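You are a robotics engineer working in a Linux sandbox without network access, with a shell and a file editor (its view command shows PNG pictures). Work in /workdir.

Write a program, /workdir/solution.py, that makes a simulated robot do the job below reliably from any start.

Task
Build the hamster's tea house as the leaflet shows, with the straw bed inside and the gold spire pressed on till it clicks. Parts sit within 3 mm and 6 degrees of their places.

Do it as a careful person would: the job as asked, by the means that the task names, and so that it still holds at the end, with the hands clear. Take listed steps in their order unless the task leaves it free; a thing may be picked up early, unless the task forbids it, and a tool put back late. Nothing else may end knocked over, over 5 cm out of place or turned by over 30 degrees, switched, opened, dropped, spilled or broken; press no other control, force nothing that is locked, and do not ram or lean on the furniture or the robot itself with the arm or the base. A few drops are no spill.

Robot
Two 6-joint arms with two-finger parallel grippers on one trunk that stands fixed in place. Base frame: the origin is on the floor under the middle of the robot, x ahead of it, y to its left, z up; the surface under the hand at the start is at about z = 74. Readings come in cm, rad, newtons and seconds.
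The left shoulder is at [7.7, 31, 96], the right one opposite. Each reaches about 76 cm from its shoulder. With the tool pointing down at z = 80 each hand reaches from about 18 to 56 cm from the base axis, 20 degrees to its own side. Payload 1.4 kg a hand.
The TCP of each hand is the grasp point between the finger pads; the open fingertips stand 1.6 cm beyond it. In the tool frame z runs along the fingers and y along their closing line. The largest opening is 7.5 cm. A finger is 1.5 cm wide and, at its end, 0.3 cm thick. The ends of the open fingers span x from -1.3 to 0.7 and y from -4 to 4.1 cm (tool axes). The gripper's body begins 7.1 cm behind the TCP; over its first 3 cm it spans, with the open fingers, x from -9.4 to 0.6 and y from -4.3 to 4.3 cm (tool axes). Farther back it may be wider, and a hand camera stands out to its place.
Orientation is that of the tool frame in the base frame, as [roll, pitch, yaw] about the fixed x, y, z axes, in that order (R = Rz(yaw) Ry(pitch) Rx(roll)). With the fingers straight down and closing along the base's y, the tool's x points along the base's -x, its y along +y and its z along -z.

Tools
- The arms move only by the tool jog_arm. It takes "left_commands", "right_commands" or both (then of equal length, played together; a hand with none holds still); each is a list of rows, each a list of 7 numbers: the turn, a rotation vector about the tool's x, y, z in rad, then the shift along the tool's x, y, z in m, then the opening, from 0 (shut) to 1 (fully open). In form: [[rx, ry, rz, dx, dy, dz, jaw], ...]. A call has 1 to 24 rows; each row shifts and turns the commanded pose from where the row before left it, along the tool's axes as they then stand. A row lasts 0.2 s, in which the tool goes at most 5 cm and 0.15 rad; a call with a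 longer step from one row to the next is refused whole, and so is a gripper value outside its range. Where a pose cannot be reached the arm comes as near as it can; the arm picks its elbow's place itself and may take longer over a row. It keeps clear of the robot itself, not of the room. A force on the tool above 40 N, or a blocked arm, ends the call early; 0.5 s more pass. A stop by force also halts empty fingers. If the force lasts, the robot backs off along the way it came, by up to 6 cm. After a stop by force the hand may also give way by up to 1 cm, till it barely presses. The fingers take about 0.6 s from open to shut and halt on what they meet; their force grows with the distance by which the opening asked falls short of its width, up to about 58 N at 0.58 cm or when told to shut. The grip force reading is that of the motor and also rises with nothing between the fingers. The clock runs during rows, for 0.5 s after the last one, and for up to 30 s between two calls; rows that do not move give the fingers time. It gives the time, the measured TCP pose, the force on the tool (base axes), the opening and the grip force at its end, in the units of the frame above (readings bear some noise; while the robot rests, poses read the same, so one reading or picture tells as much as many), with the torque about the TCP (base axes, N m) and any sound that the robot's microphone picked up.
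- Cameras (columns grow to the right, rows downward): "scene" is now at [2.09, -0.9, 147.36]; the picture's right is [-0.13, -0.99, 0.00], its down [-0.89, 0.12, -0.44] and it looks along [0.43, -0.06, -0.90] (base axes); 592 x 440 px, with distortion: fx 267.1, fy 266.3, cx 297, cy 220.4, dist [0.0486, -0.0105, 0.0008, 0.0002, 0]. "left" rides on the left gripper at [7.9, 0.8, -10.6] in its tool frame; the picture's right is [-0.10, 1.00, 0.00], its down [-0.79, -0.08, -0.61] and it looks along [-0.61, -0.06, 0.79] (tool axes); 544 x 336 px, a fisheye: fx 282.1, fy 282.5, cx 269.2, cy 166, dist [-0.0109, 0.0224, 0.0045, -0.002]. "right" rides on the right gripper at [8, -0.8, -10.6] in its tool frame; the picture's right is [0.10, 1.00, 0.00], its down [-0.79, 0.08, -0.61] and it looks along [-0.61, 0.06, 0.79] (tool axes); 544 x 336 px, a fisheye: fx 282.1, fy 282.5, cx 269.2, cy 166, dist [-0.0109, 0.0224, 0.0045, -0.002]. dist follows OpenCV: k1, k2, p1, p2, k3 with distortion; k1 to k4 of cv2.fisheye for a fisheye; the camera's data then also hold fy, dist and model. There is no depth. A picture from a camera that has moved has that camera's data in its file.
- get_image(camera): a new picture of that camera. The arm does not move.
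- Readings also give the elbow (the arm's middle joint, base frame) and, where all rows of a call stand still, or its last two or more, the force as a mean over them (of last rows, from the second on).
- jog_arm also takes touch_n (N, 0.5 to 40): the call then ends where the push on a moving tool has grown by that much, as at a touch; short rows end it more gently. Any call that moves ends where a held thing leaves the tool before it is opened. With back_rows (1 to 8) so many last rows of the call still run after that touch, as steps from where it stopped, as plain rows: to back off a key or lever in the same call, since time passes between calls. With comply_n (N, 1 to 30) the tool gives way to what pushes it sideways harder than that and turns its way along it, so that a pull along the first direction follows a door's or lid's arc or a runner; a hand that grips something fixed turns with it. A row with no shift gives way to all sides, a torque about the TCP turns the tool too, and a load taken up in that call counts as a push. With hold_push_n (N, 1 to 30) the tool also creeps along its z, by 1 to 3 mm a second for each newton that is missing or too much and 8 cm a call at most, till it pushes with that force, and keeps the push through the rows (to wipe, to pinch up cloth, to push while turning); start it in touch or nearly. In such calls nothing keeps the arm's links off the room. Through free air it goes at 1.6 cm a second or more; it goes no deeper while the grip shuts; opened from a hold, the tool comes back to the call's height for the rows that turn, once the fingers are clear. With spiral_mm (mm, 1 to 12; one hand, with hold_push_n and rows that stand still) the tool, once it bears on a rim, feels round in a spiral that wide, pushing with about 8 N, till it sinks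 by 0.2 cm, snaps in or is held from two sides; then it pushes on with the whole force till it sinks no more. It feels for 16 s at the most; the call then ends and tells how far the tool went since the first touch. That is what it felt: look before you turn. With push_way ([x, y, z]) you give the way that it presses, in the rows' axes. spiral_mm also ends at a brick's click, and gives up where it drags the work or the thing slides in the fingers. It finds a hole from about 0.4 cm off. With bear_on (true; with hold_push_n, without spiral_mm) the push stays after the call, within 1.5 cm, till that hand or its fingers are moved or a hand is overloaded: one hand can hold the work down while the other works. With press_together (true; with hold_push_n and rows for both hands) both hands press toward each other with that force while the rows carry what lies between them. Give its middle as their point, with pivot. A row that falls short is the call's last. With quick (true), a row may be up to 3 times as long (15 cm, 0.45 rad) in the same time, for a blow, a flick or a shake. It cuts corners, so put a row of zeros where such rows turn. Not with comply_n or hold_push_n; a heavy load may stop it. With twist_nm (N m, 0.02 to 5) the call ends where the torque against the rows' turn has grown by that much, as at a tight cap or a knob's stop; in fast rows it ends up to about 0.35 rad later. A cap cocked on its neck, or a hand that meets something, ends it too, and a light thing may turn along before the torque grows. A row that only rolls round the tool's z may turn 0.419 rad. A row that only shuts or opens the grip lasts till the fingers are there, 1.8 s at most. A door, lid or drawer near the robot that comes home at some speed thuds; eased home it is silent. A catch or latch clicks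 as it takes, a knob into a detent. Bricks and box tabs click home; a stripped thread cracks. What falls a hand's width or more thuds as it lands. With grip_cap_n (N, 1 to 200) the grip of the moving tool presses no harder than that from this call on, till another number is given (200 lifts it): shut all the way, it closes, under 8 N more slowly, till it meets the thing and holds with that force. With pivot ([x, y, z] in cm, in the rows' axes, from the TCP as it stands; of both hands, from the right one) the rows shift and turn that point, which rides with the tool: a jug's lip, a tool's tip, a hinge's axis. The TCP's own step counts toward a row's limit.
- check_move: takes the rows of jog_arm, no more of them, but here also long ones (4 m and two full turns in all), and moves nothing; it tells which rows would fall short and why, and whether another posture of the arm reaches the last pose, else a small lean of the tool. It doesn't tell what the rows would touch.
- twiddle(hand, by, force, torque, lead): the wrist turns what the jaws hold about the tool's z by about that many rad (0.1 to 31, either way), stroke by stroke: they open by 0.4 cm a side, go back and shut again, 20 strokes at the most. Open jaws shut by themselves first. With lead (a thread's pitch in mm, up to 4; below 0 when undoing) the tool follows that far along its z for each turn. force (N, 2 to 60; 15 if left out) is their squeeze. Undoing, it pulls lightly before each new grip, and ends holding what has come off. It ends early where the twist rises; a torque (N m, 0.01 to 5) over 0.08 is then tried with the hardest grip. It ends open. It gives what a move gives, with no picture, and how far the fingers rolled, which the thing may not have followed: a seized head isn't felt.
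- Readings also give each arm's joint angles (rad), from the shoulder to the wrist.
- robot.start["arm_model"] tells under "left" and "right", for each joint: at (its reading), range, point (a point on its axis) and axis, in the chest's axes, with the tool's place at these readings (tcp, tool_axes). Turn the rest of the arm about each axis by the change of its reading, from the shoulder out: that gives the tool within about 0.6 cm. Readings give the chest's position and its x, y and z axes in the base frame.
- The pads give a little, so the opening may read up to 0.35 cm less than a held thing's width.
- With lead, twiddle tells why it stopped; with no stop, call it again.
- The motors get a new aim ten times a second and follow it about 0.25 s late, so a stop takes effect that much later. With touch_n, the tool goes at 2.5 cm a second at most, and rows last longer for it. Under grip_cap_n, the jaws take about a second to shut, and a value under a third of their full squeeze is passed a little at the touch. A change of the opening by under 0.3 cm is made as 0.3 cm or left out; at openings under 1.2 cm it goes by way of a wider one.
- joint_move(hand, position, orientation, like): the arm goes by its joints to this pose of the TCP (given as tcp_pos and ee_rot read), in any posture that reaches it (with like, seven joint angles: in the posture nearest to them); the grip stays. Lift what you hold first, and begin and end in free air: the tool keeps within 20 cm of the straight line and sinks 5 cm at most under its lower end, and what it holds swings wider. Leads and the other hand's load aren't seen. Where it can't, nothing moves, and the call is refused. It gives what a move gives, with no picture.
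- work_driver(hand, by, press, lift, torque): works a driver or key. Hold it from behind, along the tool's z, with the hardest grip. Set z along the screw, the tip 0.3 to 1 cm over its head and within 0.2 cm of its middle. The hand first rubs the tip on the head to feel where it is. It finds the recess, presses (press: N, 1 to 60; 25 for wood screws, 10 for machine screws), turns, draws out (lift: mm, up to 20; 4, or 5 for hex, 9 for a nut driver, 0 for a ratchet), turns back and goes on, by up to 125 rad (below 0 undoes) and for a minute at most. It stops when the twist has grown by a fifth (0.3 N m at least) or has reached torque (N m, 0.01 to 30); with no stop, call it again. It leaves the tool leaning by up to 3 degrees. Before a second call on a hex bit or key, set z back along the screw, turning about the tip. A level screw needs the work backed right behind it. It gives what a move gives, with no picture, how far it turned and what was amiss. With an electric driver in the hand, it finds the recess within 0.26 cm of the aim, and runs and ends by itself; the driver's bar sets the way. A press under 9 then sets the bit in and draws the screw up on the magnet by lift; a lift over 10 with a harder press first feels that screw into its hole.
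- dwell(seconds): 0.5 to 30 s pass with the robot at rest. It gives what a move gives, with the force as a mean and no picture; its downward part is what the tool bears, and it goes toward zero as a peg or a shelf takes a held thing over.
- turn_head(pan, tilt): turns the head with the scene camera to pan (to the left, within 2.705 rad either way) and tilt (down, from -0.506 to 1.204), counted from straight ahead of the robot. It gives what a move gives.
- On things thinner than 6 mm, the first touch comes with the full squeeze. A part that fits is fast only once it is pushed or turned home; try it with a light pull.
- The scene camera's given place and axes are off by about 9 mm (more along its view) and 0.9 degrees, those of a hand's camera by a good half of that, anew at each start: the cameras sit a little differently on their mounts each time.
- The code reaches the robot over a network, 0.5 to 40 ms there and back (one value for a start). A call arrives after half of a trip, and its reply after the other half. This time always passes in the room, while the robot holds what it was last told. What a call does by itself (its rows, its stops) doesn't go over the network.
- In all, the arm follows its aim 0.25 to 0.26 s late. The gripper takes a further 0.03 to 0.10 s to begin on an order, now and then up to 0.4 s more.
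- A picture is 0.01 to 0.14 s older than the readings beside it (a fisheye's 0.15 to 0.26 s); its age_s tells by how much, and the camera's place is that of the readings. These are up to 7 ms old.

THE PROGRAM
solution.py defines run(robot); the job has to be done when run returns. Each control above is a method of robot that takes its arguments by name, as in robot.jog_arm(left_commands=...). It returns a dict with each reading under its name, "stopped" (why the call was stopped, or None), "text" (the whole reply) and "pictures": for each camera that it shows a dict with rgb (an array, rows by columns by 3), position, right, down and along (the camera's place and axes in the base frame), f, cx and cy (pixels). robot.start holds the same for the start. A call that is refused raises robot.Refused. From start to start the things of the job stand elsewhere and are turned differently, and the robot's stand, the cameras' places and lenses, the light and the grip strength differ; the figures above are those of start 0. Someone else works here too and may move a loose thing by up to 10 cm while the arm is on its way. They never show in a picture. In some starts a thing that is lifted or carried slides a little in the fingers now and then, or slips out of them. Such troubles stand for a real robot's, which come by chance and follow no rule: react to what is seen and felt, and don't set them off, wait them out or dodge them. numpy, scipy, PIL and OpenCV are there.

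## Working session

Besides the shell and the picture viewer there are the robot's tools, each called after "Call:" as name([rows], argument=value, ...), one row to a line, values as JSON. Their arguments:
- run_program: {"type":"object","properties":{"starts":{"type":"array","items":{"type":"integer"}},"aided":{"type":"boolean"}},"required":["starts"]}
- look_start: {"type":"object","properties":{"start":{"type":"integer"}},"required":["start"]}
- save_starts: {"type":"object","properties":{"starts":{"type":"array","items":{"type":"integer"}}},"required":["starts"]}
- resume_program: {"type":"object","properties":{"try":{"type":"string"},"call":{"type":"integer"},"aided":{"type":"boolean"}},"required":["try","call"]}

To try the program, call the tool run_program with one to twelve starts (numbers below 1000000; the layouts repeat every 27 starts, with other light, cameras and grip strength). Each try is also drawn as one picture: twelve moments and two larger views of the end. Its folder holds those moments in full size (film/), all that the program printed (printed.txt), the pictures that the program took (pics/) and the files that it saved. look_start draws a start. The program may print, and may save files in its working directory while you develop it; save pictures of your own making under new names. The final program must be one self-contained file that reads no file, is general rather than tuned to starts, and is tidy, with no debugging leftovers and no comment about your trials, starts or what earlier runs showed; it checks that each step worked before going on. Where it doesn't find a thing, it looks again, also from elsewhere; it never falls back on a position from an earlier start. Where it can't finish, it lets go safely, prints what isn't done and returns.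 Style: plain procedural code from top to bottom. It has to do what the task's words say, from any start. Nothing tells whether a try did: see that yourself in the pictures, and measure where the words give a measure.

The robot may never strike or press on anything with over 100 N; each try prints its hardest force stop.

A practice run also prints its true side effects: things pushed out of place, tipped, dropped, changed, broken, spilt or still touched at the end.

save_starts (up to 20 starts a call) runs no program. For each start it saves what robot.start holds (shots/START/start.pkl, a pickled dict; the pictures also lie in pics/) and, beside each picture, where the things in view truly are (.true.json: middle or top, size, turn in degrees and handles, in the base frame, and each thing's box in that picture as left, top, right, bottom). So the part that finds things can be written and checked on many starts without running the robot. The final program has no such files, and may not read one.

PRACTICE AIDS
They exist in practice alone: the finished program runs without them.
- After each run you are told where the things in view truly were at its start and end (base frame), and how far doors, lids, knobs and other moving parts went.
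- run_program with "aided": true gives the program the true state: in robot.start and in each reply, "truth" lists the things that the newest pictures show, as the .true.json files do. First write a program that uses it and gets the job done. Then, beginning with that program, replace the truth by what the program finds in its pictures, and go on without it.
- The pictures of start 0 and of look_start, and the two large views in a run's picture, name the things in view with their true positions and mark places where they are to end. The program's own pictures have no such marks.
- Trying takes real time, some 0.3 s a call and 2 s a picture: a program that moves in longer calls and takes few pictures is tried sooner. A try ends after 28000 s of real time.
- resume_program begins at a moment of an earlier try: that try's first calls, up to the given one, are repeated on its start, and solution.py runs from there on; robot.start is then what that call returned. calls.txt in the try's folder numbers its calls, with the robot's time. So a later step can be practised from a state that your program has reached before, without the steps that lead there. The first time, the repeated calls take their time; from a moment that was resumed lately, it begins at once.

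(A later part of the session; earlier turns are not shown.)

```bash
cd /workdir && cat src/p6_see.py src/p7_pick.py
```

```text
# ---------------------------------------------------------------- looking

MAT_COLOUR = np.array([82, 105, 85.0])


def make_view(picture, camera, parent):
    """A picture on a camera's node, scaled so that the lit mat has its usual colour."""
    rgb = picture['rgb'].astype(np.float32)
    soft = cv2.GaussianBlur(rgb, (0, 0), 1.5)[::2, ::2].reshape(-1, 3)
    warm, blue = np.log((soft[:, [0, 2]] + 8) / (soft[:, [1]] + 8)).T
    mat = soft[(warm < -0.1) & (np.abs(blue + 0.2) < 0.25) & (soft[:, 1] > 28)]
    if len(mat) > 600:
        S['gain'][camera] = MAT_COLOUR / np.median(mat[mat[:, 1] >= np.median(mat[:, 1])], axis=0)
    rgb *= S['gain'].get(camera, 1)
    lens = {key: picture.get(key) for key in ('f', 'fy', 'cx', 'cy', 'dist', 'model')}
    return dict(node(parent=parent), lens=lens, rgb=rgb, maps=colour_maps(rgb))


def take_view(camera, parent):
    return make_view(S['robot'].get_image(camera=camera)['pictures'][camera], camera, parent)


def sights():
    """All that can be seen or can hide something."""
    return S['things'] + S['room'][:1] + [piece for arm in S['arms'] for piece in arm['fingers'] + arm['body']]


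def landmarks():
    return [thing for thing in S['things'] if thing['fixed']]


def share_met(lines, things, wanted):
    """The share of these things' outlines that lay on edges of the pictures."""
    if lines is None:
        return 0.0
    numbers = [k for k, thing in enumerate(things) if any(thing is w for w in wanted)]
    mine = np.isin(lines['number'], numbers) & lines['clear']
    return lines['met'][mine].sum() / (mine.sum() + 3)


def calibrate(arm, views):
    """Finds how the camera sits on its hand, from the fingers' outlines."""
    pieces = arm['fingers'] + arm['body']
    loosen(arm['eye'], leeway(0.45, 0.6), arm['eye']['t'])
    lines = fit([(view, pieces, arm['fingers']) for view in views], [arm['eye']], 24)
    log('mount', arm['name'], share_met(lines, pieces, pieces), arm['eye']['prior'][3] @ arm['eye']['step'])  #D
    snap(views, lines, 'mount')  #D


def fit_widening(mover, views, wanted, spread, pivot, reach, spacing, widths=(1, 1.6, 2.5, 4)):
    """Moves a thing, or a camera's carrier, till the wanted things fit the pictures, searching wider while they fit poorly."""
    things, start, best = sights(), (mover['R'], mover['t']), (-1, None)
    for wider in widths:
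        mover['R'], mover['t'] = start
        loosen(mover, wider * spread, pivot)
        share = share_met(fit([(view, things, wanted) for view in views], [mover], min(int(wider * reach), 70), spacing), things, wanted)
        log('    widen', len(wanted), wider, reach, share, mover['step'])  #D
        if share > best[0] + 0.07:
            best = share, dict(mover)
        if share > 0.6:
            break
    mover.update(best[1])
    return best[0]


def find_board(picture):
    """The board's pose in the robot's frame, from a picture of the scene camera, whose node is put in place too."""
    camera = S['scene']
    camera['R'], camera['t'] = read = camera_pose(picture)
    view = make_view(picture, 'scene', camera)
    flat = np.stack(np.meshgrid(np.arange(0, 100, 0.5), np.arange(-90, 90, 0.5), [MAT_HEIGHT]), -1)[:, :, 0]
    most = 0
    for yaw in np.radians(np.arange(-20, 21, 2)):
        pixels = project(view, flat @ rz(yaw).T)
        green = lookup(view['maps'][GREEN], pixels) * inside(view, pixels)
        green = cv2.GaussianBlur(cv2.blur(green, (int(4 * MAT[0]), int(4 * MAT[1]))), (0, 0), 2)
        if green.max() > most:
            most, board = green.max(), (rz(yaw), rz(yaw) @ flat.reshape(-1, 3)[green.argmax()])
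    if most < 0.2:
        return None
    camera['R'], camera['t'] = chain(undo(board), read)
    share = fit_widening(camera, [view], landmarks(), leeway(1.2, 1.2), np.zeros(3), 8, 5)
    log('board', most, share, show(board))  #D
    R, t = chain(read, undo(world(camera)))
    sight = t - read[1]
    return (rz(rotv(R)[2]), t + sight * (MAT_HEIGHT - t[2]) / sight[2]) if share > 0.35 else None


def scene_view():
    view = take_view('scene', S['scene'])
    fit([(view, sights(), landmarks())], [loosen(S['scene'], leeway(0.1, 0.1), np.zeros(3))], 4)
    return view


def find_leaflet(view):
    """The space to keep out of behind the mat: the leaflet's if that shows, else all where it might stand."""
    leaflet = node(t=(19.5, 0, TABLE_TOP), model=LEAFLET)
    things = sights() + [leaflet]
    lines = fit([(view, things, [leaflet])], [loosen(leaflet, leeway((3, 5, 0.01), (0.1, 0.1, 8)), leaflet['t'])], 40, 3)
    log('leaflet', share_met(lines, things, [leaflet]), show(world(leaflet)))  #D
    if share_met(lines, things, [leaflet]) > 0.35:
        return node(*world(leaflet), leaflet_space(22.5))
    return node(t=(15.5, 0, TABLE_TOP), model=leaflet_space(36))


def hand_view(arm):
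    """A picture from a hand at rest, with the hand fitted to the landmarks."""
    view = take_view(arm['name'], arm['eye'])
    spread = np.linalg.cholesky(uncertainty(arm)[2])
    blur = view['lens']['f'] * (np.linalg.norm(spread[:3]) / 25 + np.linalg.norm(spread[3:]))
    view['share'] = fit_widening(arm['tool'], [view], landmarks(), spread, arm['tool']['t'], np.clip(1.5 * blur, 8, 50), 5)
    return view


def look(arms, part=None, spread=None, pivot=None, reach=12):
    """Finds where these hands truly are, and fits a part within its spread. Gives the views and how well the part fits."""
    rest(arms[0], 3)
    views, things, share = [hand_view(arm) for arm in arms], sights(), 0.0
    free, wanted = [arm['tool'] for arm in arms], [mark for mark in landmarks() if mark is not part]
    if part is not None:
        fit_widening(part, views, [part], spread, pivot, reach, 3, (1, 2.5))
        free, wanted = free + [part], wanted + [part]
    lines = fit([(view, things, wanted) for view in views], free, 4, 3.5)
    snap(views, lines)  #D
    if part is not None:
        share = share_met(lines, things, [part])
    log('look', [(a['name'], round(v['share'], 2), difference(world(a['tool']), tool_pose(a, a['q'])) * [1, 1, 1, 57, 57, 57]) for a, v in zip(arms, views)])  #D
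    if part is not None: log('  part', part['kind']['name'], share, part['prior'][3] @ part['step'] * [1, 1, 1, 57, 57, 57], show(world(part)))  #D
    for arm, view in zip(arms, views):
        if view['share'] > 0.3:
            learn(arm)
    return views, share


# ---------------------------------------------------------------- finding loose parts

def middle_of(part):
    R, t = world(part)
    return t + R @ part['kind']['middle']


def ground(centre, radius, things):
    """A function that gives the height of the surface under points near the centre."""
    steps = np.arange(-radius, radius + 0.2, 0.2)
    eye = np.r_[centre[:2], 600]
    rays = np.stack(np.meshgrid(steps, steps, [-600], indexing='ij'), -1).reshape(-1, 3)
    rays /= np.linalg.norm(rays, axis=1)[:, None]
    heights = np.maximum(600 + cast(things, eye, rays)[0] * rays[:, 2], TABLE_TOP).reshape(len(steps), -1)
    return lambda points: heights[tuple(np.clip(np.round((points[:, :2] - centre[:2] + radius) / 0.2), 0, len(steps) - 1).astype(int).T)]


def stray_colour(view, sort, things):
    """A map of the pixels in the part's own colour that no known thing accounts for."""
    own = view['maps'][sort['colour']]
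    pixels = np.stack(np.meshgrid(np.arange(0, own.shape[1], 2), np.arange(0, own.shape[0], 2)), -1)
    colour = cast(things, world(view)[1], rays_of(view, pixels.reshape(-1, 2)))[1].reshape(pixels.shape[:2])
    known = cv2.dilate(np.isin(colour, (sort['colour'], HAND)).astype(np.uint8), np.ones((3, 3), np.uint8))
    return own * (1 - cv2.resize(known, own.shape[::-1], interpolation=cv2.INTER_NEAREST))


def likely_places(view, sort, stray, count):
    """Places on the table where the stray colour gathers in a patch of the part's size."""
    flat = np.stack(np.meshgrid(np.arange(-21, 24, 0.25), np.arange(-56, 52, 0.25), [0.5 * sort['middle'][2]]), -1)[:, :, 0]
    pixels = project(view, flat)
    plan = lookup(stray, pixels) * inside(view, pixels, 0)
    size = sort['radius'] / 0.25
    patch = cv2.GaussianBlur(plan, (0, 0), 0.4 * size) - 0.7 * cv2.GaussianBlur(plan, (0, 0), size)
    places = []
    while len(places) < count and patch.max() > 0.04:
        places.append(flat.reshape(-1, 3)[patch.argmax()])
        patch[np.linalg.norm(flat - places[-1], axis=2) < 1.2 * sort['radius']] = 0
    return places


def patch_of(view, sort, stray, place, things):
    """A grid of pixels round a place, with their rays, their colours and how far known things let them see."""
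    eye = world(view)[1]
    half = 1.5 * sort['radius'] * view['lens']['f'] / np.linalg.norm(place - eye)
    pixels = project(view, place) + np.stack(np.meshgrid(*[np.linspace(-half, half, 30)] * 2), -1)
    rays, seen = rays_of(view, pixels.reshape(-1, 2)), inside(view, pixels, 0).ravel()
    return dict(eye=eye, rays=rays[seen], far=cast(things, eye, rays[seen])[0], stray=lookup(stray, pixels).ravel()[seen],
                maps=np.array([lookup(one, pixels).ravel()[seen] for one in view['maps']]))


def overlap(patch, part):
    """How well the part's colours cover those of a patch (0 to 1), and the shift that would centre them."""
    far, colour, _, _ = cast([part], patch['eye'], patch['rays'])
    shown = far < patch['far'] + 0.3
    tinted = np.flatnonzero(shown & (colour != ANY))
    own = shown & (colour == part['kind']['colour'])
    if not own.any() or patch['stray'].sum() < 1:
        return 0.0, np.zeros(3)
    rays = np.array([patch['stray'] @ patch['rays'], patch['rays'][own].sum(0)])
    ends = rays * (middle_of(part) - patch['eye'])[2] / rays[:, 2:]
    return patch['maps'][colour[tinted], tinted].sum() / (len(tinted) + patch['stray'][~own].sum()), ends[0] - ends[1]


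def lay(part, R, middle, under, downhill):
    """Lays a part, turned so, on the surface under its middle; over a step it leans till it lies lowest."""
    sort, lowest = part['kind'], np.inf
    for lean in np.arange(0, 0.75 if downhill.any() else 0.01, 0.07):
        leaned = rotm(np.cross(Z, downhill) * lean) @ R
        points = (sort['sole'] - sort['middle']) @ leaned.T + middle
        rise = (under(points) - points[:, 2]).max()
        if rise < lowest - 0.03:
            lowest, part['R'], part['t'] = rise, leaned, middle - leaned @ sort['middle'] + rise * Z


def resting_spread(part, shift, turn):
    """A part that lies level can only slide and swivel; one that leans over a step is less sure."""
    up = Z @ world(part)[0]
    level = min(abs(degrees_between(up, Z) - degrees_between(Z @ face, Z)) for face, _ in part['kind']['rests']) < 2.5
    return leeway((shift, shift, 0.04 if level else 0.2), (0.7, 0.7, turn) if level else (4, 4, turn))


def guesses(patch, part, place, things):
    """Ways for the part to rest near a place, the best match first."""
    sort, found = part['kind'], []
    under = ground(place, 2 * sort['radius'] + 1, things)
    ring = lathe((0.8 * sort['radius'], 0))
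    slope = under(place + ring) @ ring
    downhill = -unit(slope) * (np.linalg.norm(slope) > sort['radius'])
    for face, turns in sort['rests']:
        for yaw in np.arange(0, 2 * np.pi / turns - 0.01, np.pi / 12):
            middle = place
            for _ in range(3):
                lay(part, rz(yaw) @ face, middle, under, downhill)
                match, shift = overlap(patch, part)
                found.append((match, part['R'], part['t']))
                middle = middle + shift * min(1, 0.5 * sort['radius'] / (np.linalg.norm(shift) + 1e-6))
            found[-3:] = [max(found[-3:], key=lambda guess: guess[0])]
    return sorted(found, key=lambda guess: -guess[0])


def find_in(view, part):
    """Looks for a part all over a picture and leaves it at the best match. Tells how good that is (0 to 1)."""
    sort, things = part['kind'], [thing for thing in sights() if thing is not part]
    solid = [thing for thing in S['things'] if thing is not part and thing['parent'] is None]
    stray, before = stray_colour(view, sort, things), dict(part)
    best = 0.0, part['R'], part['t']
    for place in likely_places(view, sort, stray, 3):
        patch = patch_of(view, sort, stray, place, things)
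        for first, part['R'], part['t'] in [(overlap(patch, before)[0], *world(before))] + guesses(patch, part, place, solid)[:4]:
            if first > 0.2 and first > 0.6 * best[0]:
                loosen(part, resting_spread(part, 0.5, 8), middle_of(part))
                reach = int(np.clip(view['lens']['f'] / np.linalg.norm(place - patch['eye']), 6, 16))
                lines = fit([(view, things + [part], [part])], [part], reach, 2.5)
                merit = (overlap(patch, part)[0] + share_met(lines, things + [part], [part])) / 2
                log('    guess', sort['name'], place, first, merit, show(world(part)))  #D
                if merit > best[0]:
                    best = merit, part['R'], part['t']
    merit, part['R'], part['t'] = best
    if sort is STOREY:  # its ends look alike: the top is where it was before, or else where toppling off the mat takes it
        outward = unit(part['t'] - np.clip(part['t'], (4 - MAT[0], 4 - MAT[1], -9), (MAT[0] - 4, MAT[1] - 4, 9)))
        if part['R'][:, 2] @ (before['R'][:, 2] + 0.5 * outward) < 0:
            part['R'], part['t'] = chain(world(part), (DOWN, 2 * sort['middle']))
    log('find', sort['name'], merit, show(world(part)))  #D
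    return merit


# ---------------------------------------------------------------- picking up

def spot(view, part, least=0.4):
    """Takes a part's place from a picture, if it shows there."""
    before = part['R'], part['t']
    if find_in(view, part) > least:
        part['fixed'], part['lost'] = False, False
        return True
    part['R'], part['t'] = before
    return False


def glance(part, point):
    """Looks for a part with the camera of a hand that can see this point of the table."""
    for arm in sorted(S['arms'], key=lambda arm: -arm['side'] * point[1]):
        pose = viewpoint(arm, point + lathe((2, 0.5), n=6), obstacles(part), (24, 28, 33), (75, 60, 45))
        if pose is not None and route(arm, pose) is not None:
            travel(arm, pose)
            set_jaws(arm, 7.5)
            return spot(look([arm])[0][0], part, 0.45)
    return False


def locate(part):
    """Finds a part anew: the head's camera gives a hint, and the hands' cameras search the table from there."""
    for arm in S['arms']:
        park(arm)
    hint = middle_of(part)
    if spot(scene_view(), part, 0.15) and glance(part, middle_of(part)):
        return
    points = [np.array([x, y, 0.0]) for x in (-12, 11) for y in (-42, -26, -9, 9, 26, 42)]
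    for point in [hint * [1, 1, 0]] + sorted(points, key=lambda point: np.linalg.norm(point - hint)):
        if glance(part, point):
            return
    part['lost'] = True
    raise Trouble('the %s is nowhere to be seen' % part['kind']['name'])


def hidden(view, part):
    """Whether other things keep most of a part from a camera."""
    return len(outline(view, sights(), [part])['point']) < 0.25 * len(outline(view, [part], [part])['point'])


def recheck(arm, part, thorough):
    """Looks at a part from the hand over it, and all round it if it is not quite there. Tells whether its place is known."""
    if part['fixed']:
        views, share = look([arm], part, leeway((0.08, 0.15, 0.03), (1, 3, 2)), part['t'] + 0.5 * Z)
        return share > 0.3 or spot(views[0], part)
    views, share = look([arm], part, resting_spread(part, 0.3, 4), middle_of(part))
    if share > 0.5 and not thorough or hidden(views[0], part):
        return not thorough
    return spot(views[0], part) or share > 0.35


def nearest_turn(part, hold, pose):
    """Renames the part's like sides so that the hold comes nearest to a pose of the tool. Gives the hold's pose."""
    turns = part['kind']['turns']
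    part['R'] = max((part['R'] @ rz(2 * np.pi * k / turns) for k in range(turns)), key=lambda R: np.trace(R @ hold[0] @ pose[0].T))
    return chain(world(part), hold)


def approach(part, seats):
    """Brings a hand close over the part and looks, till the part lies as the grip was planned for."""
    for attempt in range(6):
        if part['lost']:
            locate(part)
        plan = plan_move(part, seats, 2)
        if plan is None:
            part['lost'] = not part['fixed']
            raise Trouble('there is no way to grip the ' + part['kind']['name'])
        arm, planned = plan['arm'], chain(world(part), plan['hold'])
        log('plan', arm['name'], plan['cost'], 'open', plan['opening'], 'lean', degrees_between(planned[0][:, 2], -Z), show(planned), 'to', show(plan['seat']), plan['seat'][2:])  #D
        part['failures'].append((arm, planned[0]))
        travel(arm, lifted(planned, 4))
        set_jaws(arm, plan['opening'])
        for close in (False, True):
            part['lost'] = not recheck(arm, part, attempt == 0 and not close)
            pose = nearest_turn(part, plan['hold'], planned)
            moved = difference(pose, planned, FINGER_END * Z)
            if part['lost'] or np.linalg.norm(moved[:3]) > 0.7 or np.linalg.norm(moved[3:]) > 0.15:
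                break
            if close:
                return plan
            glide(arm, lifted(pose, 1.8), 1.0)
        if attempt == 0 or not part['lost']:
            part['failures'].pop()
    raise Trouble('the %s does not lie still' % part['kind']['name'])


def grasp(part, plan):
    """Goes down on the part and shuts the fingers, which square it up between them."""
    arm, goal = plan['arm'], chain(world(part), plan['hold'])
    trim(arm, lifted(goal, 1.5), FINGER_END * Z, (0.15, 0.5, 2, 2))
    glide(arm, lifted(goal, 0.4), 0.7)
    trim(arm, goal, FINGER_END * Z, (0.1, 0.1, 1.5, 1.5))
    log('grasp miss', difference(goal, world(arm['tool']), FINGER_END * Z))  #D
    arm['width'] = plan['width']
    set_jaws(arm, 0, grip_cap_n=20 if part['kind'] is BED else 35)
    log('gap', arm['gap'], 'force', S['reply'][arm['name'] + '_grip_force'])  #D
    if not holding(arm):
        raise Trouble('the fingers have missed the ' + part['kind']['name'])
    part['from'] = (*world(part), part['fixed'])
    attach(part, arm['tool'])
    point = part['R'] @ plan['point'] + part['t']
    part['R'] = rotm(np.cross(part['R'] @ plan['hold'][0][:, 1], Y)) @ part['R']
    part['t'] = point * [1, 0, 1] - part['R'] @ plan['point']
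    arm['held'], arm['bound'], part['fixed'] = part, plan['seat'], False


def pick(part, seats):
    """Takes a part up. Gives the arm, which is bound for one of the seats or for a place on the way."""
    plan = approach(part, seats)
    grasp(part, plan)
    glide(plan['arm'], lifted(world(plan['arm']['tool']), 3.5), 0.5)
    return plan['arm']
```

```bash
cd /workdir && cat src/p8_place.py src/p9_job.py src/dev.py x2.py last.py build.py
```

```text
# ---------------------------------------------------------------- putting in place

SHOULDER = np.eye(6)[1]
STIFFNESS = np.array([80, 80, 80, 10, 10, 10]) * 100.0  # N cm per rad


def over(arm, seat, height=0.0):
    """The tool's pose that has the held part at this height over the seat."""
    return chain(lifted(seat, height), undo((arm['held']['R'], arm['held']['t'])))


def lead_point(arm):
    """The point of the held part that meets the seat first, in the tool's frame."""
    return arm['held']['R'] @ arm['held']['kind']['entry'] + arm['held']['t']


def height_over(arm, seat):
    return -difference(over(arm, seat), world(arm['tool']), lead_point(arm))[2]


def seat_for(arm, seats):
    """The seat that is easiest to reach with the part as it is held, or None."""
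    part = arm['held']
    costs = [strain(arm, over(arm, seat), seat[2] + HOVER) + 0.8 * seat[3] for seat in seats]
    for k in np.argsort(costs)[:40]:
        there = node(*seats[k][:2], part['model'])
        if costs[k] < np.inf and finger_room(arm, over(arm, seats[k]), there, arm['width'], obstacles(part))[0] < np.inf:
            return seats[k]
    return None


def watch(arm, seat):
    """Brings the other hand to where its camera sees the held part go into the seat, across the holder's own view."""
    part, watcher = arm['held'], other(arm)
    sort = part['kind']
    poses = [over(arm, seat, height) for height in (0, seat[2] + HOVER)]
    entry = seat[1] + sort['entry'] + seat[2] * Z
    points = entry + np.array([[x, y, z] for x in SIGNS for y in SIGNS for z in (0.3, 1.5)]) * [sort['span'], sort['span'], 1]
    pose = viewpoint(watcher, points, obstacles(part) + arm['fingers'] + arm['body'], (24, 28, 33, 39), (35, 25, 45, 55, 15),
                     entry - world(arm['eye'])[1], [joints_for(arm, pose)[0] for pose in poses])
    log('watch', pose and show(pose))  #D
    if pose is None:
        return [arm]
    travel(watcher, pose)
    if watcher['gap'] < 6:
        set_jaws(watcher, 7.5)
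    return [arm, watcher]


def look_at_load(arms, scale):
    """Finds how the part sits between the pads, where it may have slid or swivelled."""
    part = arms[0]['held']
    spread = leeway((0.2, 0.04, 0.2), (0.8, 4, 3 if part['kind'] is TOP_ROOF else 0.8))
    return look(arms, part, scale * spread, Z, 4 + 8 * scale)[0]


def line_up(arms, seat, height, coarse):
    """Brings the held part to a height over its seat's mouth, as the cameras see it.
    Fine work ends on the arc by which the shoulder will lower it."""
    arm = arms[0]
    slack = np.array([0.09 if coarse else 0.06, 0.2, 1.0, np.clip(4 / arm['held']['kind']['span'], 0.6, 2)])
    for turn in range(6):
        q, point = joints_for(arm, over(arm, seat, seat[2] - 0.05))[0], lead_point(arm)
        rate = difference(tool_pose(arm, q + 1e-3 * SHOULDER), tool_pose(arm, q), point)[2] * 1e3
        goal = over(arm, seat, seat[2] + height) if coarse else tool_pose(arm, q + height / rate * SHOULDER)
        log('line up', coarse, turn, difference(goal, world(arm['tool']), point) * [1, 1, 1, 57, 57, 57])  #D
        if turn and not joint_step(arm, goal, point, 1.5 * slack).any():
            return
        if turn == 0 and height_over(arm, seat) > seat[2] + height + 1:
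            glide(arm, lifted(goal, 0.3), 0.8)
        trim(arm, goal, point, slack * [1, 1, 1.3, 1] if turn else slack * [1.6, 1, 0.7, 1])
        look_at_load(arms, 0.4)


def lower(arm, seat):
    """Lets the held part down, by small taps till it has entered the seat and then with a light push.
    Gives the height at which it has come to rest."""
    point, stick = lead_point(arm), arm['stick'].copy()
    stalled, least = 0, np.inf
    while stalled < 6:
        height = height_over(arm, seat)
        stalled, least = stalled + 1 if height > least - 0.03 else 0, min(least, height)
        log('  lower', height, difference(over(arm, seat), world(arm['tool']), point) * [1, 1, 1, 57, 57, 57], 'F', S['reply'][arm['name'] + '_contact_force'])  #D
        if height < 0.03:
            break
        if height > seat[2] - 0.25:
            tap(arm, joint_step(arm, over(arm, seat, height - 0.14), point, (0.04, 0.05, 2, 2)))
        else:
            goal = over(arm, seat, max(height - (0.35 if height > seat[2] - 0.8 or height < 1 else 0.8), -0.15))
            nudge(arm, joint_step(arm, goal, point, (0.15, 0.1, 1.5, 1.5)), 2.0)
    arm['stick'] = stick
    return height


def clicked():
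    return 'snap' in S['heard'] or 'click' in S['heard']


def press(arm, seat):
    """Pushes the held part straight down, harder and harder. Tells whether it has clicked."""
    for force in range(5, 36, 3):
        if clicked():
            break
        give = -force * joint_slopes(arm, lead_point(arm))[2] / STIFFNESS
        command(arm, [arm['motor'] + give + np.clip(give, -FRICTION, FRICTION)] * 2)
        log('  press', force, height_over(arm, seat), difference(over(arm, seat), world(arm['tool']), lead_point(arm)) * [1, 1, 1, 57, 57, 57], 'F', S['reply'][arm['name'] + '_contact_force'], clicked())  #D
    rest(arm)
    return clicked()


def insert(arms, seat):
    """Lines the held part up and lowers it. Where it catches on the rim, it is lifted and tried a little to the side."""
    arm, S['heard'], mouth = arms[0], '', seat[2]
    pins = arm['held']['kind']['pins'] * (mouth > 1)
    for aside in [np.zeros(3)] * 2 + list(lathe((0.1, 0), n=6)[[0, 3, 1, 4, 2, 5]]):
        aimed = (seat[0], seat[1] + aside, mouth, seat[3])
        if pins:
            line_up(arms, aimed, pins + 0.4, True)
        line_up(arms, aimed, 0.5, False)
        lower(arm, aimed)
        look_at_load(arms, 0.4)
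        height = height_over(arm, seat)
        log('lowered', height, difference(seat, world(arm['held'])) * [1, 1, 1, 57, 57, 57])  #D
        if press(arm, seat) if arm['held']['kind'] is SPIRE and height < seat[2] - 0.12 else height < max(0.18, 0.1 * seat[2]):
            return
        mouth = np.clip(height, seat[2], seat[2] + 0.3)
        glide(arm, lifted(world(arm['tool']), max(mouth + pins + 1 - height, 0.5)), 0.5)
        look_at_load(arms, 1)
    raise Trouble('the %s does not go in' % arm['held']['kind']['name'])


def let_go(arm):
    """Opens the fingers and takes the hand straight up."""
    part, arm['held'] = arm['held'], None
    rest(arm)
    if part is not None:
        attach(part, None)
    set_jaws(arm, max(arm['gap'], arm['width']) + 1.2)
    glide(arm, lifted(world(arm['tool']), 4), 0.8)


def set_down(arm, seat):
    """Puts the held part on the mat."""
    part = arm['held']
    look_at_load([arm], 1)
    glide(arm, over(arm, seat, 0.8), 0.8)
    trim(arm, over(arm, seat, 0.5), lead_point(arm), (0.3, 0.2, 1.5, 3))
    lower(arm, seat)
    let_go(arm)
    if not recheck(arm, part, True):
        raise Trouble('the %s has rolled away' % part['kind']['name'])


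def sits(arms, part, home):
    """Whether the cameras see a part in its place."""
    part['R'], part['t'] = home
    share = look(arms, part, leeway(0.1, 1.2), home[1])[1]
    miss = difference(home, world(part))
    log('placed', share, miss * [1, 1, 1, 57, 57, 57])  #D
    part['fixed'] = share > 0.2
    return share > 0.2 and np.linalg.norm(miss[:3]) < 0.28 and np.degrees(np.linalg.norm(miss[3:])) < 4


def place(arm, seat, base):
    """Takes the held part to a seat, which is on the board or on a base, and sees that it stays there."""
    part = arm['held']
    travel(arm, over(arm, seat, seat[2] + HOVER))
    if not seat[2]:
        return set_down(arm, seat)
    arms = watch(arm, seat)
    views = look_at_load(arms, 1)
    if base is not None:
        on_base = chain(undo(world(base)), seat)
        fit_widening(base, views, [base], leeway((0.1, 0.1, 0.05), (0.5, 0.5, 1)), base['t'], 6, 3, (1,))
        seat = (*chain(world(base), on_base), *seat[2:])
    insert(arms, seat)
    let_go(arm)
    if not sits(arms, part, lifted(seat, -seat[3])):
        glide(arm, lifted(world(arm['tool']), 3), 1.5)
        if not sits(arms, part, lifted(seat, -seat[3])):
            raise Trouble('the %s has not stayed in its place' % part['kind']['name'])
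# ---------------------------------------------------------------- the job

def new_part(sort, at=None):
    """A part in its holder, or one that has yet to be found."""
    part = dict(node(t=(0, 0, -50) if at is None else at, model=sort['model']), kind=sort, fixed=at is not None, lost=at is None, failures=[])
    S['things'].append(part)
    return part


def set_board(board):
    """Takes the board's pose in the robot's frame into each arm's faults."""
    R, t = undo(board)
    for arm in S['arms']:
        arm['fault'][0], arm['fault'][6:9] = rotv(R)[2], R @ arm['foot'] + t - arm['foot']
    take_readings(S['reply'])


def set_up(robot):
    S.update(robot=robot, reply=robot.start, heard='', gain={}, scene=node(), room=[node(model=TABLE), node(model=ROOM_WALL)],
             arms=[new_arm(robot.start, 'left', 1), new_arm(robot.start, 'right', -1)],
             things=[dict(node(model=model), fixed=True) for model in (board_model(), floor_model())])
    S['parts'] = dict(
        bed=[new_part(BED)], posts=[new_part(POST, at) for at in POST_HOLDERS],
        paper=[new_part(LONG_WALL, PAPER_HOLDER)], doorway=[new_part(LONG_WALL, DOOR_HOLDER)],
        windows=[new_part(SHORT_WALL, at) for at in WINDOW_HOLDERS], railings=[new_part(RAIL, at) for at in RAIL_HOLDERS],
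        wide_roof=[new_part(WIDE_ROOF)], storey=[new_part(STOREY)], top_roof=[new_part(TOP_ROOF)], spire=[new_part(SPIRE)])
    set_board((np.eye(3), np.array([45, 0, MAT_HEIGHT])))


def survey():
    """Finds the board, tells the hands where they are, and notes where the loose parts lie."""
    first = [make_view(S['robot'].start['pictures'][arm['name']], arm['name'], arm['eye']) for arm in S['arms']]
    for arm in S['arms']:
        anchor(arm)
        set_jaws(arm, 7.5)
        if not follow(arm, paced(straight(arm, world(arm['tool']), parked(arm)), 3.5)):
            raise Trouble('the %s arm was stopped' % arm['name'])
    for pan, tilt in ((0, 1.05), (0.3, 0.9), (-0.3, 0.9), (0, 0.7)):
        S['robot'].turn_head(pan=pan, tilt=tilt)
        S['robot'].dwell(seconds=0.5)
        board = find_board(S['robot'].get_image(camera='scene')['pictures']['scene'])
        if board is not None:
            break
    else:
        raise Trouble('the mat with the kit is not to be seen')
    set_board(board)
    view = scene_view()
    S['room'].append(find_leaflet(view))
    for name in ('wide_roof', 'top_roof', 'storey', 'bed', 'spire'):
        spot(view, S['parts'][name][0])
    snap([view], outline(view, sights(), S['things'], 3), 'scene')  #D
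    for arm, start_view in zip(S['arms'], first):
        travel(arm, viewpoint(arm, np.array([[0, 4 * arm['side'], DECK]]), [], (32, 35), (70, 60, 50)))
        rest(arm, 3)
        calibrate(arm, [start_view, take_view(arm['name'], arm['eye'])])
        if look([arm])[0][0]['share'] < 0.3:
            raise Trouble('the %s hand does not recognise the board' % arm['name'])
        park(arm)


def steps():
    """The leaflet's steps: a part, what it goes on (the board if nothing is named), its turn and place on that, and how deep."""
    parts = S['parts']
    todo = [(parts['bed'][0], None, 0, (MIDDLE, 0, DECK), 0.3)]
    todo += [(post, None, 0, at, 1.0) for post, at in zip(parts['posts'], POST_HOLES)]
    todo += [(wall, None, np.pi / 2, (MIDDLE, y, DECK), 7.2) for wall, y in zip(parts['windows'], (-SIDE, SIDE))]
    todo += [(parts['doorway'][0], None, 0, (FRONT, 0, DECK), 7.2), (parts['paper'][0], None, 0, (BACK, 0, DECK), 7.2)]
    todo += [(rail, None, 0, (VERANDA, y, 0.2), 1.0) for rail, y in zip(parts['railings'], (5, -5))]
    return todo + [(parts['wide_roof'][0], None, 0, (MIDDLE, 0, DECK + 6.55), 1.0),
                   (parts['storey'][0], parts['wide_roof'][0], 0, (0, 0, 1.2), 1.7),
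                   (parts['top_roof'][0], parts['storey'][0], 0, (0, 0, 2.8), 0.8),
                   (parts['spire'][0], parts['top_roof'][0], 0, (0, 0, 4.2), 0.9)]


def resting_places(part):
    return [seat for _, seats in stations(part) for seat in seats]


def recover(part):
    """After a step has gone wrong: draws the hands up, and gives up a part that is no longer between the fingers."""
    for arm in S['arms']:
        if not arm['anchored']:
            anchor(arm)
        if arm['held'] is not None and holding(arm):
            glide(arm, lifted(world(arm['tool']), 2), 0.8)
        elif arm['held'] is not None or arm['jaw'] == 0:
            fell = arm['held'] is not None
            let_go(arm)
            if fell:
                near = np.linalg.norm((part['t'] - part['from'][1])[:2]) < 1
                part['R'], part['t'], part['fixed'] = part['from'] if near else (*on_mat(part['kind'], part['R'], part['t'] * [1, 1, 0]), False)
                part['lost'] = not near


def bring(part, seats, base=None):
    """Brings a part to one of the seats, by way of others where it has to be gripped anew."""
    setbacks = 0
    for _ in range(14):
        try:
            arm = next((arm for arm in S['arms'] if arm['held'] is part), None)
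            if arm is None:
                arm = pick(part, seats)
            else:
                look_at_load([arm], 1)
                arm['bound'] = (setbacks % 3 and seat_for(arm, seats)) or seat_for(arm, resting_places(part)) or arm['bound']
            arrived = any(arm['bound'] is seat for seat in seats)
            place(arm, arm['bound'], base if arrived else None)
            part['failures'] = []
            if arrived:
                return
        except Trouble as trouble:
            log('TROUBLE', trouble)  #D
            setbacks += 1
            if setbacks > 7:
                raise
            recover(part)
    raise Trouble('the %s cannot be brought to its place' % part['kind']['name'])


def clear_the_way(part):
    """Moves a loose part to a free place now, if the house will stand in the way of gripping it."""
    if part['lost'] or part['kind'] is SPIRE:
        locate(part)
    S['room'].append(node(model=HOUSE))
    hemmed_in = plan_grip(part, seats_at(part['kind'], world(part), 0)[:1], 16) is None
    S['room'].pop()
    log('hemmed in', part['kind']['name'], hemmed_in)  #D
    if hemmed_in and resting_places(part):
        bring(part, resting_places(part))


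def install(part, base, yaw, at, depth):
    """A wall can be let go before it is quite down, as it slides the rest of the way in its grooves."""
    pose = chain(world(base or node()), (rz(yaw), np.array(at, float)))
    drops = (0, 0.6, 1.2, 2, 3, 4.5) if depth > 5 else (0,)
    bring(part, [seat for drop in drops for seat in seats_at(part['kind'], pose, depth, drop)], base)


def run(robot):
    cv2.setNumThreads(1)
    set_up(robot)
    survey()
    for name in ('spire', 'storey', 'top_roof'):
        clear_the_way(S['parts'][name][0])
    for step in steps():
        install(*step)
# ---- development aids (never in the final file)
import time, pickle, io, base64, os, traceback
np.set_printoptions(precision=2, suppress=True, linewidth=200)
DEV = dict(n=0, rec=[], t=0, t0=time.time(), cpu0=time.process_time(), out=None, snaps=True, dir='.')
def log(*a):
    if DEV['out'] is None: DEV['out'] = open(os.path.join(DEV['dir'], 'log.txt'), 'w')
    DEV['out'].write('[%d] ' % DEV['n'] + ' '.join('%.2f' % x if isinstance(x, (float, np.floating)) else str(x) for x in a) + '\n'); DEV['out'].flush()
def _names():
    out = {}
    for k, v in globals().items():
        if k.isupper() and k not in ('S', 'DEV'):
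                out[k] = v
                if 'model' in v: out[k + '.model'] = v['model']
            elif isinstance(v, list) and v and isinstance(v[0], dict):
                for i, w in enumerate(v): out['%s.%d' % (k, i)] = w
    return out
def dumps(x):
    ids = {id(v): k for k, v in _names().items()}
    class P(pickle.Pickler):
        def persistent_id(s, o): return ids.get(id(o))
    b = io.BytesIO(); P(b).dump(x); return b.getvalue()
def loads(b):
    names = _names()
    class U(pickle.Unpickler):
        def persistent_load(s, k): return names[k]
    return U(io.BytesIO(b)).load()
def slim(r):
    r = {k: v for k, v in r.items() if k not in ('arm_model',)}
    r['pictures'] = {c: {k: v for k, v in p.items() if k != 'rgb'} for c, p in (r.get('pictures') or {}).items()}
    return r
def checkpoint(label):
    log('=====', label, 'robot t', DEV['t'], 'real', time.time() - DEV['t0'], 'cpu', time.process_time() - DEV['cpu0'])
    if DEV['snaps']:
        st = {k: v for k, v in S.items() if k not in ('robot', 'views')}; st['reply'] = slim(st['reply'])
        open(os.path.join(DEV['dir'], 'ck_%04d.pkl' % DEV['n']), 'wb').write(dumps(st))
        flush()
def flush():
    if DEV.get('looks'): pickle.dump(DEV['looks'], open(os.path.join(DEV['dir'], 'looks.pkl'), 'wb'))
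    if DEV['rec']: pickle.dump(DEV['rec'], open(os.path.join(DEV['dir'], 'rec.pkl'), 'wb'))
class Recorder:
    def __init__(s, robot):
        s.r = robot; s.start = robot.start; s.Refused = robot.Refused
        DEV['rec'].append((DEV['n'], 'start', {}, slim(robot.start)))
    def __getattr__(s, name):
        def call(**k):
            DEV['n'] += 1
            if time.time() - DEV['t0'] > DEV.get('limit', 3300): raise TimeoutError('dev limit')
            try: r = getattr(s.r, name)(**k)
            except s.Refused as e:
                DEV['rec'].append((DEV['n'], name, k, str(e))); log('REFUSED', name, e); raise
            DEV['rec'].append((DEV['n'], name, k, slim(r))); DEV['t'] = r.get('t', DEV['t'])
            if r.get('truth'): DEV['truth'] = r['truth']
            return r
        return call
def overlay(view, lines, job=0, sc=2):
    im = cv2.resize(np.clip(view['rgb'], 0, 255).astype('u1')[..., ::-1], None, fx=sc, fy=sc, interpolation=cv2.INTER_CUBIC)
    if lines is not None:
        for i in np.flatnonzero(lines['job'] == job) if 'job' in lines else range(len(lines['pixel'])):
            p = (lines['pixel'][i] + .5) * sc - .5
            c = (255, 255, 0) if 'met' not in lines else (0, 255, 0) if lines['met'][i] else (255, 0, 255) if lines['clear'][i] else (255, 100, 0)
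            cv2.circle(im, (int(round(p[0] * 16)), int(round(p[1] * 16))), 14, c, -1, cv2.LINE_AA, 4)
    return im[::-1, ::-1].copy() if view['lens']['model'] == 'fisheye' else im
def snap(views, lines, label=''):
    if DEV['snaps']:
        DEV.setdefault('looks', []).append((DEV['n'], [world(v) for v in views], [(t['kind']['name'] if 'kind' in t else '', *world(t), t['parent'] is not None) for t in sights()], dict(S['gain'])))
        for j, v in enumerate(views):
            cv2.imwrite(os.path.join(DEV['dir'], 'o_%04d_%s%d.jpg' % (DEV['n'], label, j)), overlay(v, lines, j), [1, 80])
def show(pose):
    return 't %s r %s' % (pose[1].round(2), np.degrees(rotv(pose[0])).round(1))
def run(robot):
    robot = Recorder(robot); cv2.setNumThreads(1); done = []
    try:
        if DEV.get('resume'):
            S.update(loads(base64.b64decode(DEV['resume']))); S['robot'] = robot
        else:
            set_up(robot); survey(); S['next'] = 0; checkpoint('surveyed')
            for name in ('spire', 'storey', 'top_roof'): clear_the_way(S['parts'][name][0])
        for k, step in list(enumerate(steps()))[S['next']:LAST]:
            S['next'] = k
            if k in SKIP: continue
            checkpoint('step %d %s' % (k, step[0]['kind']['name']))
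            install(*step); done.append(k)
        S['next'] = LAST
        for arm in S['arms']: park(arm)
        view = scene_view(); snap([view], outline(view, sights(), S['things'], 3), 'end')
    except Exception: log(traceback.format_exc()); print(traceback.format_exc()[-400:])
    checkpoint('end'); flush(); print('done', done)
LAST = 15; SKIP = (); DEV['limit'] = 4500
"""build.py [final] | [resume RUN CALL] [extra files]: makes solution.py from src/"""
import glob,sys,re,base64
def source(final=False,extra=()):
    out=[]
    for f in sorted(glob.glob('/workdir/src/p*.py')):
        s=open(f).read()
        if final: s=''.join(l for l in s.splitlines(True) if not l.rstrip().endswith('#D'))
        out.append(s.rstrip('\n')+'\n\n\n')
        if not final and 'p1_' in f: out.append(open('/workdir/src/dev.py').read()+'\n\n')
    for f in extra: out.append(open(f).read()+'\n\n')
    return ''.join(out).rstrip('\n')+'\n'
if __name__=='__main__':
    a=sys.argv[1:]
    if a[:1]==['final']: s=source(True)
    elif a[:1]==['resume']:
        ck=glob.glob('runs/%s*/ck_%04d.pkl'%(a[1],int(a[2])))[0]
        s=source(False,a[3:])+"\nDEV['resume'] = %r; DEV['n'] = %d\n"%(base64.b64encode(open(ck,'rb').read()),int(a[2]))
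    else: s=source(False,a)
    open('solution.py','w').write(s); compile(s,'solution.py','exec'); print(len(s.splitlines()),'lines')
```

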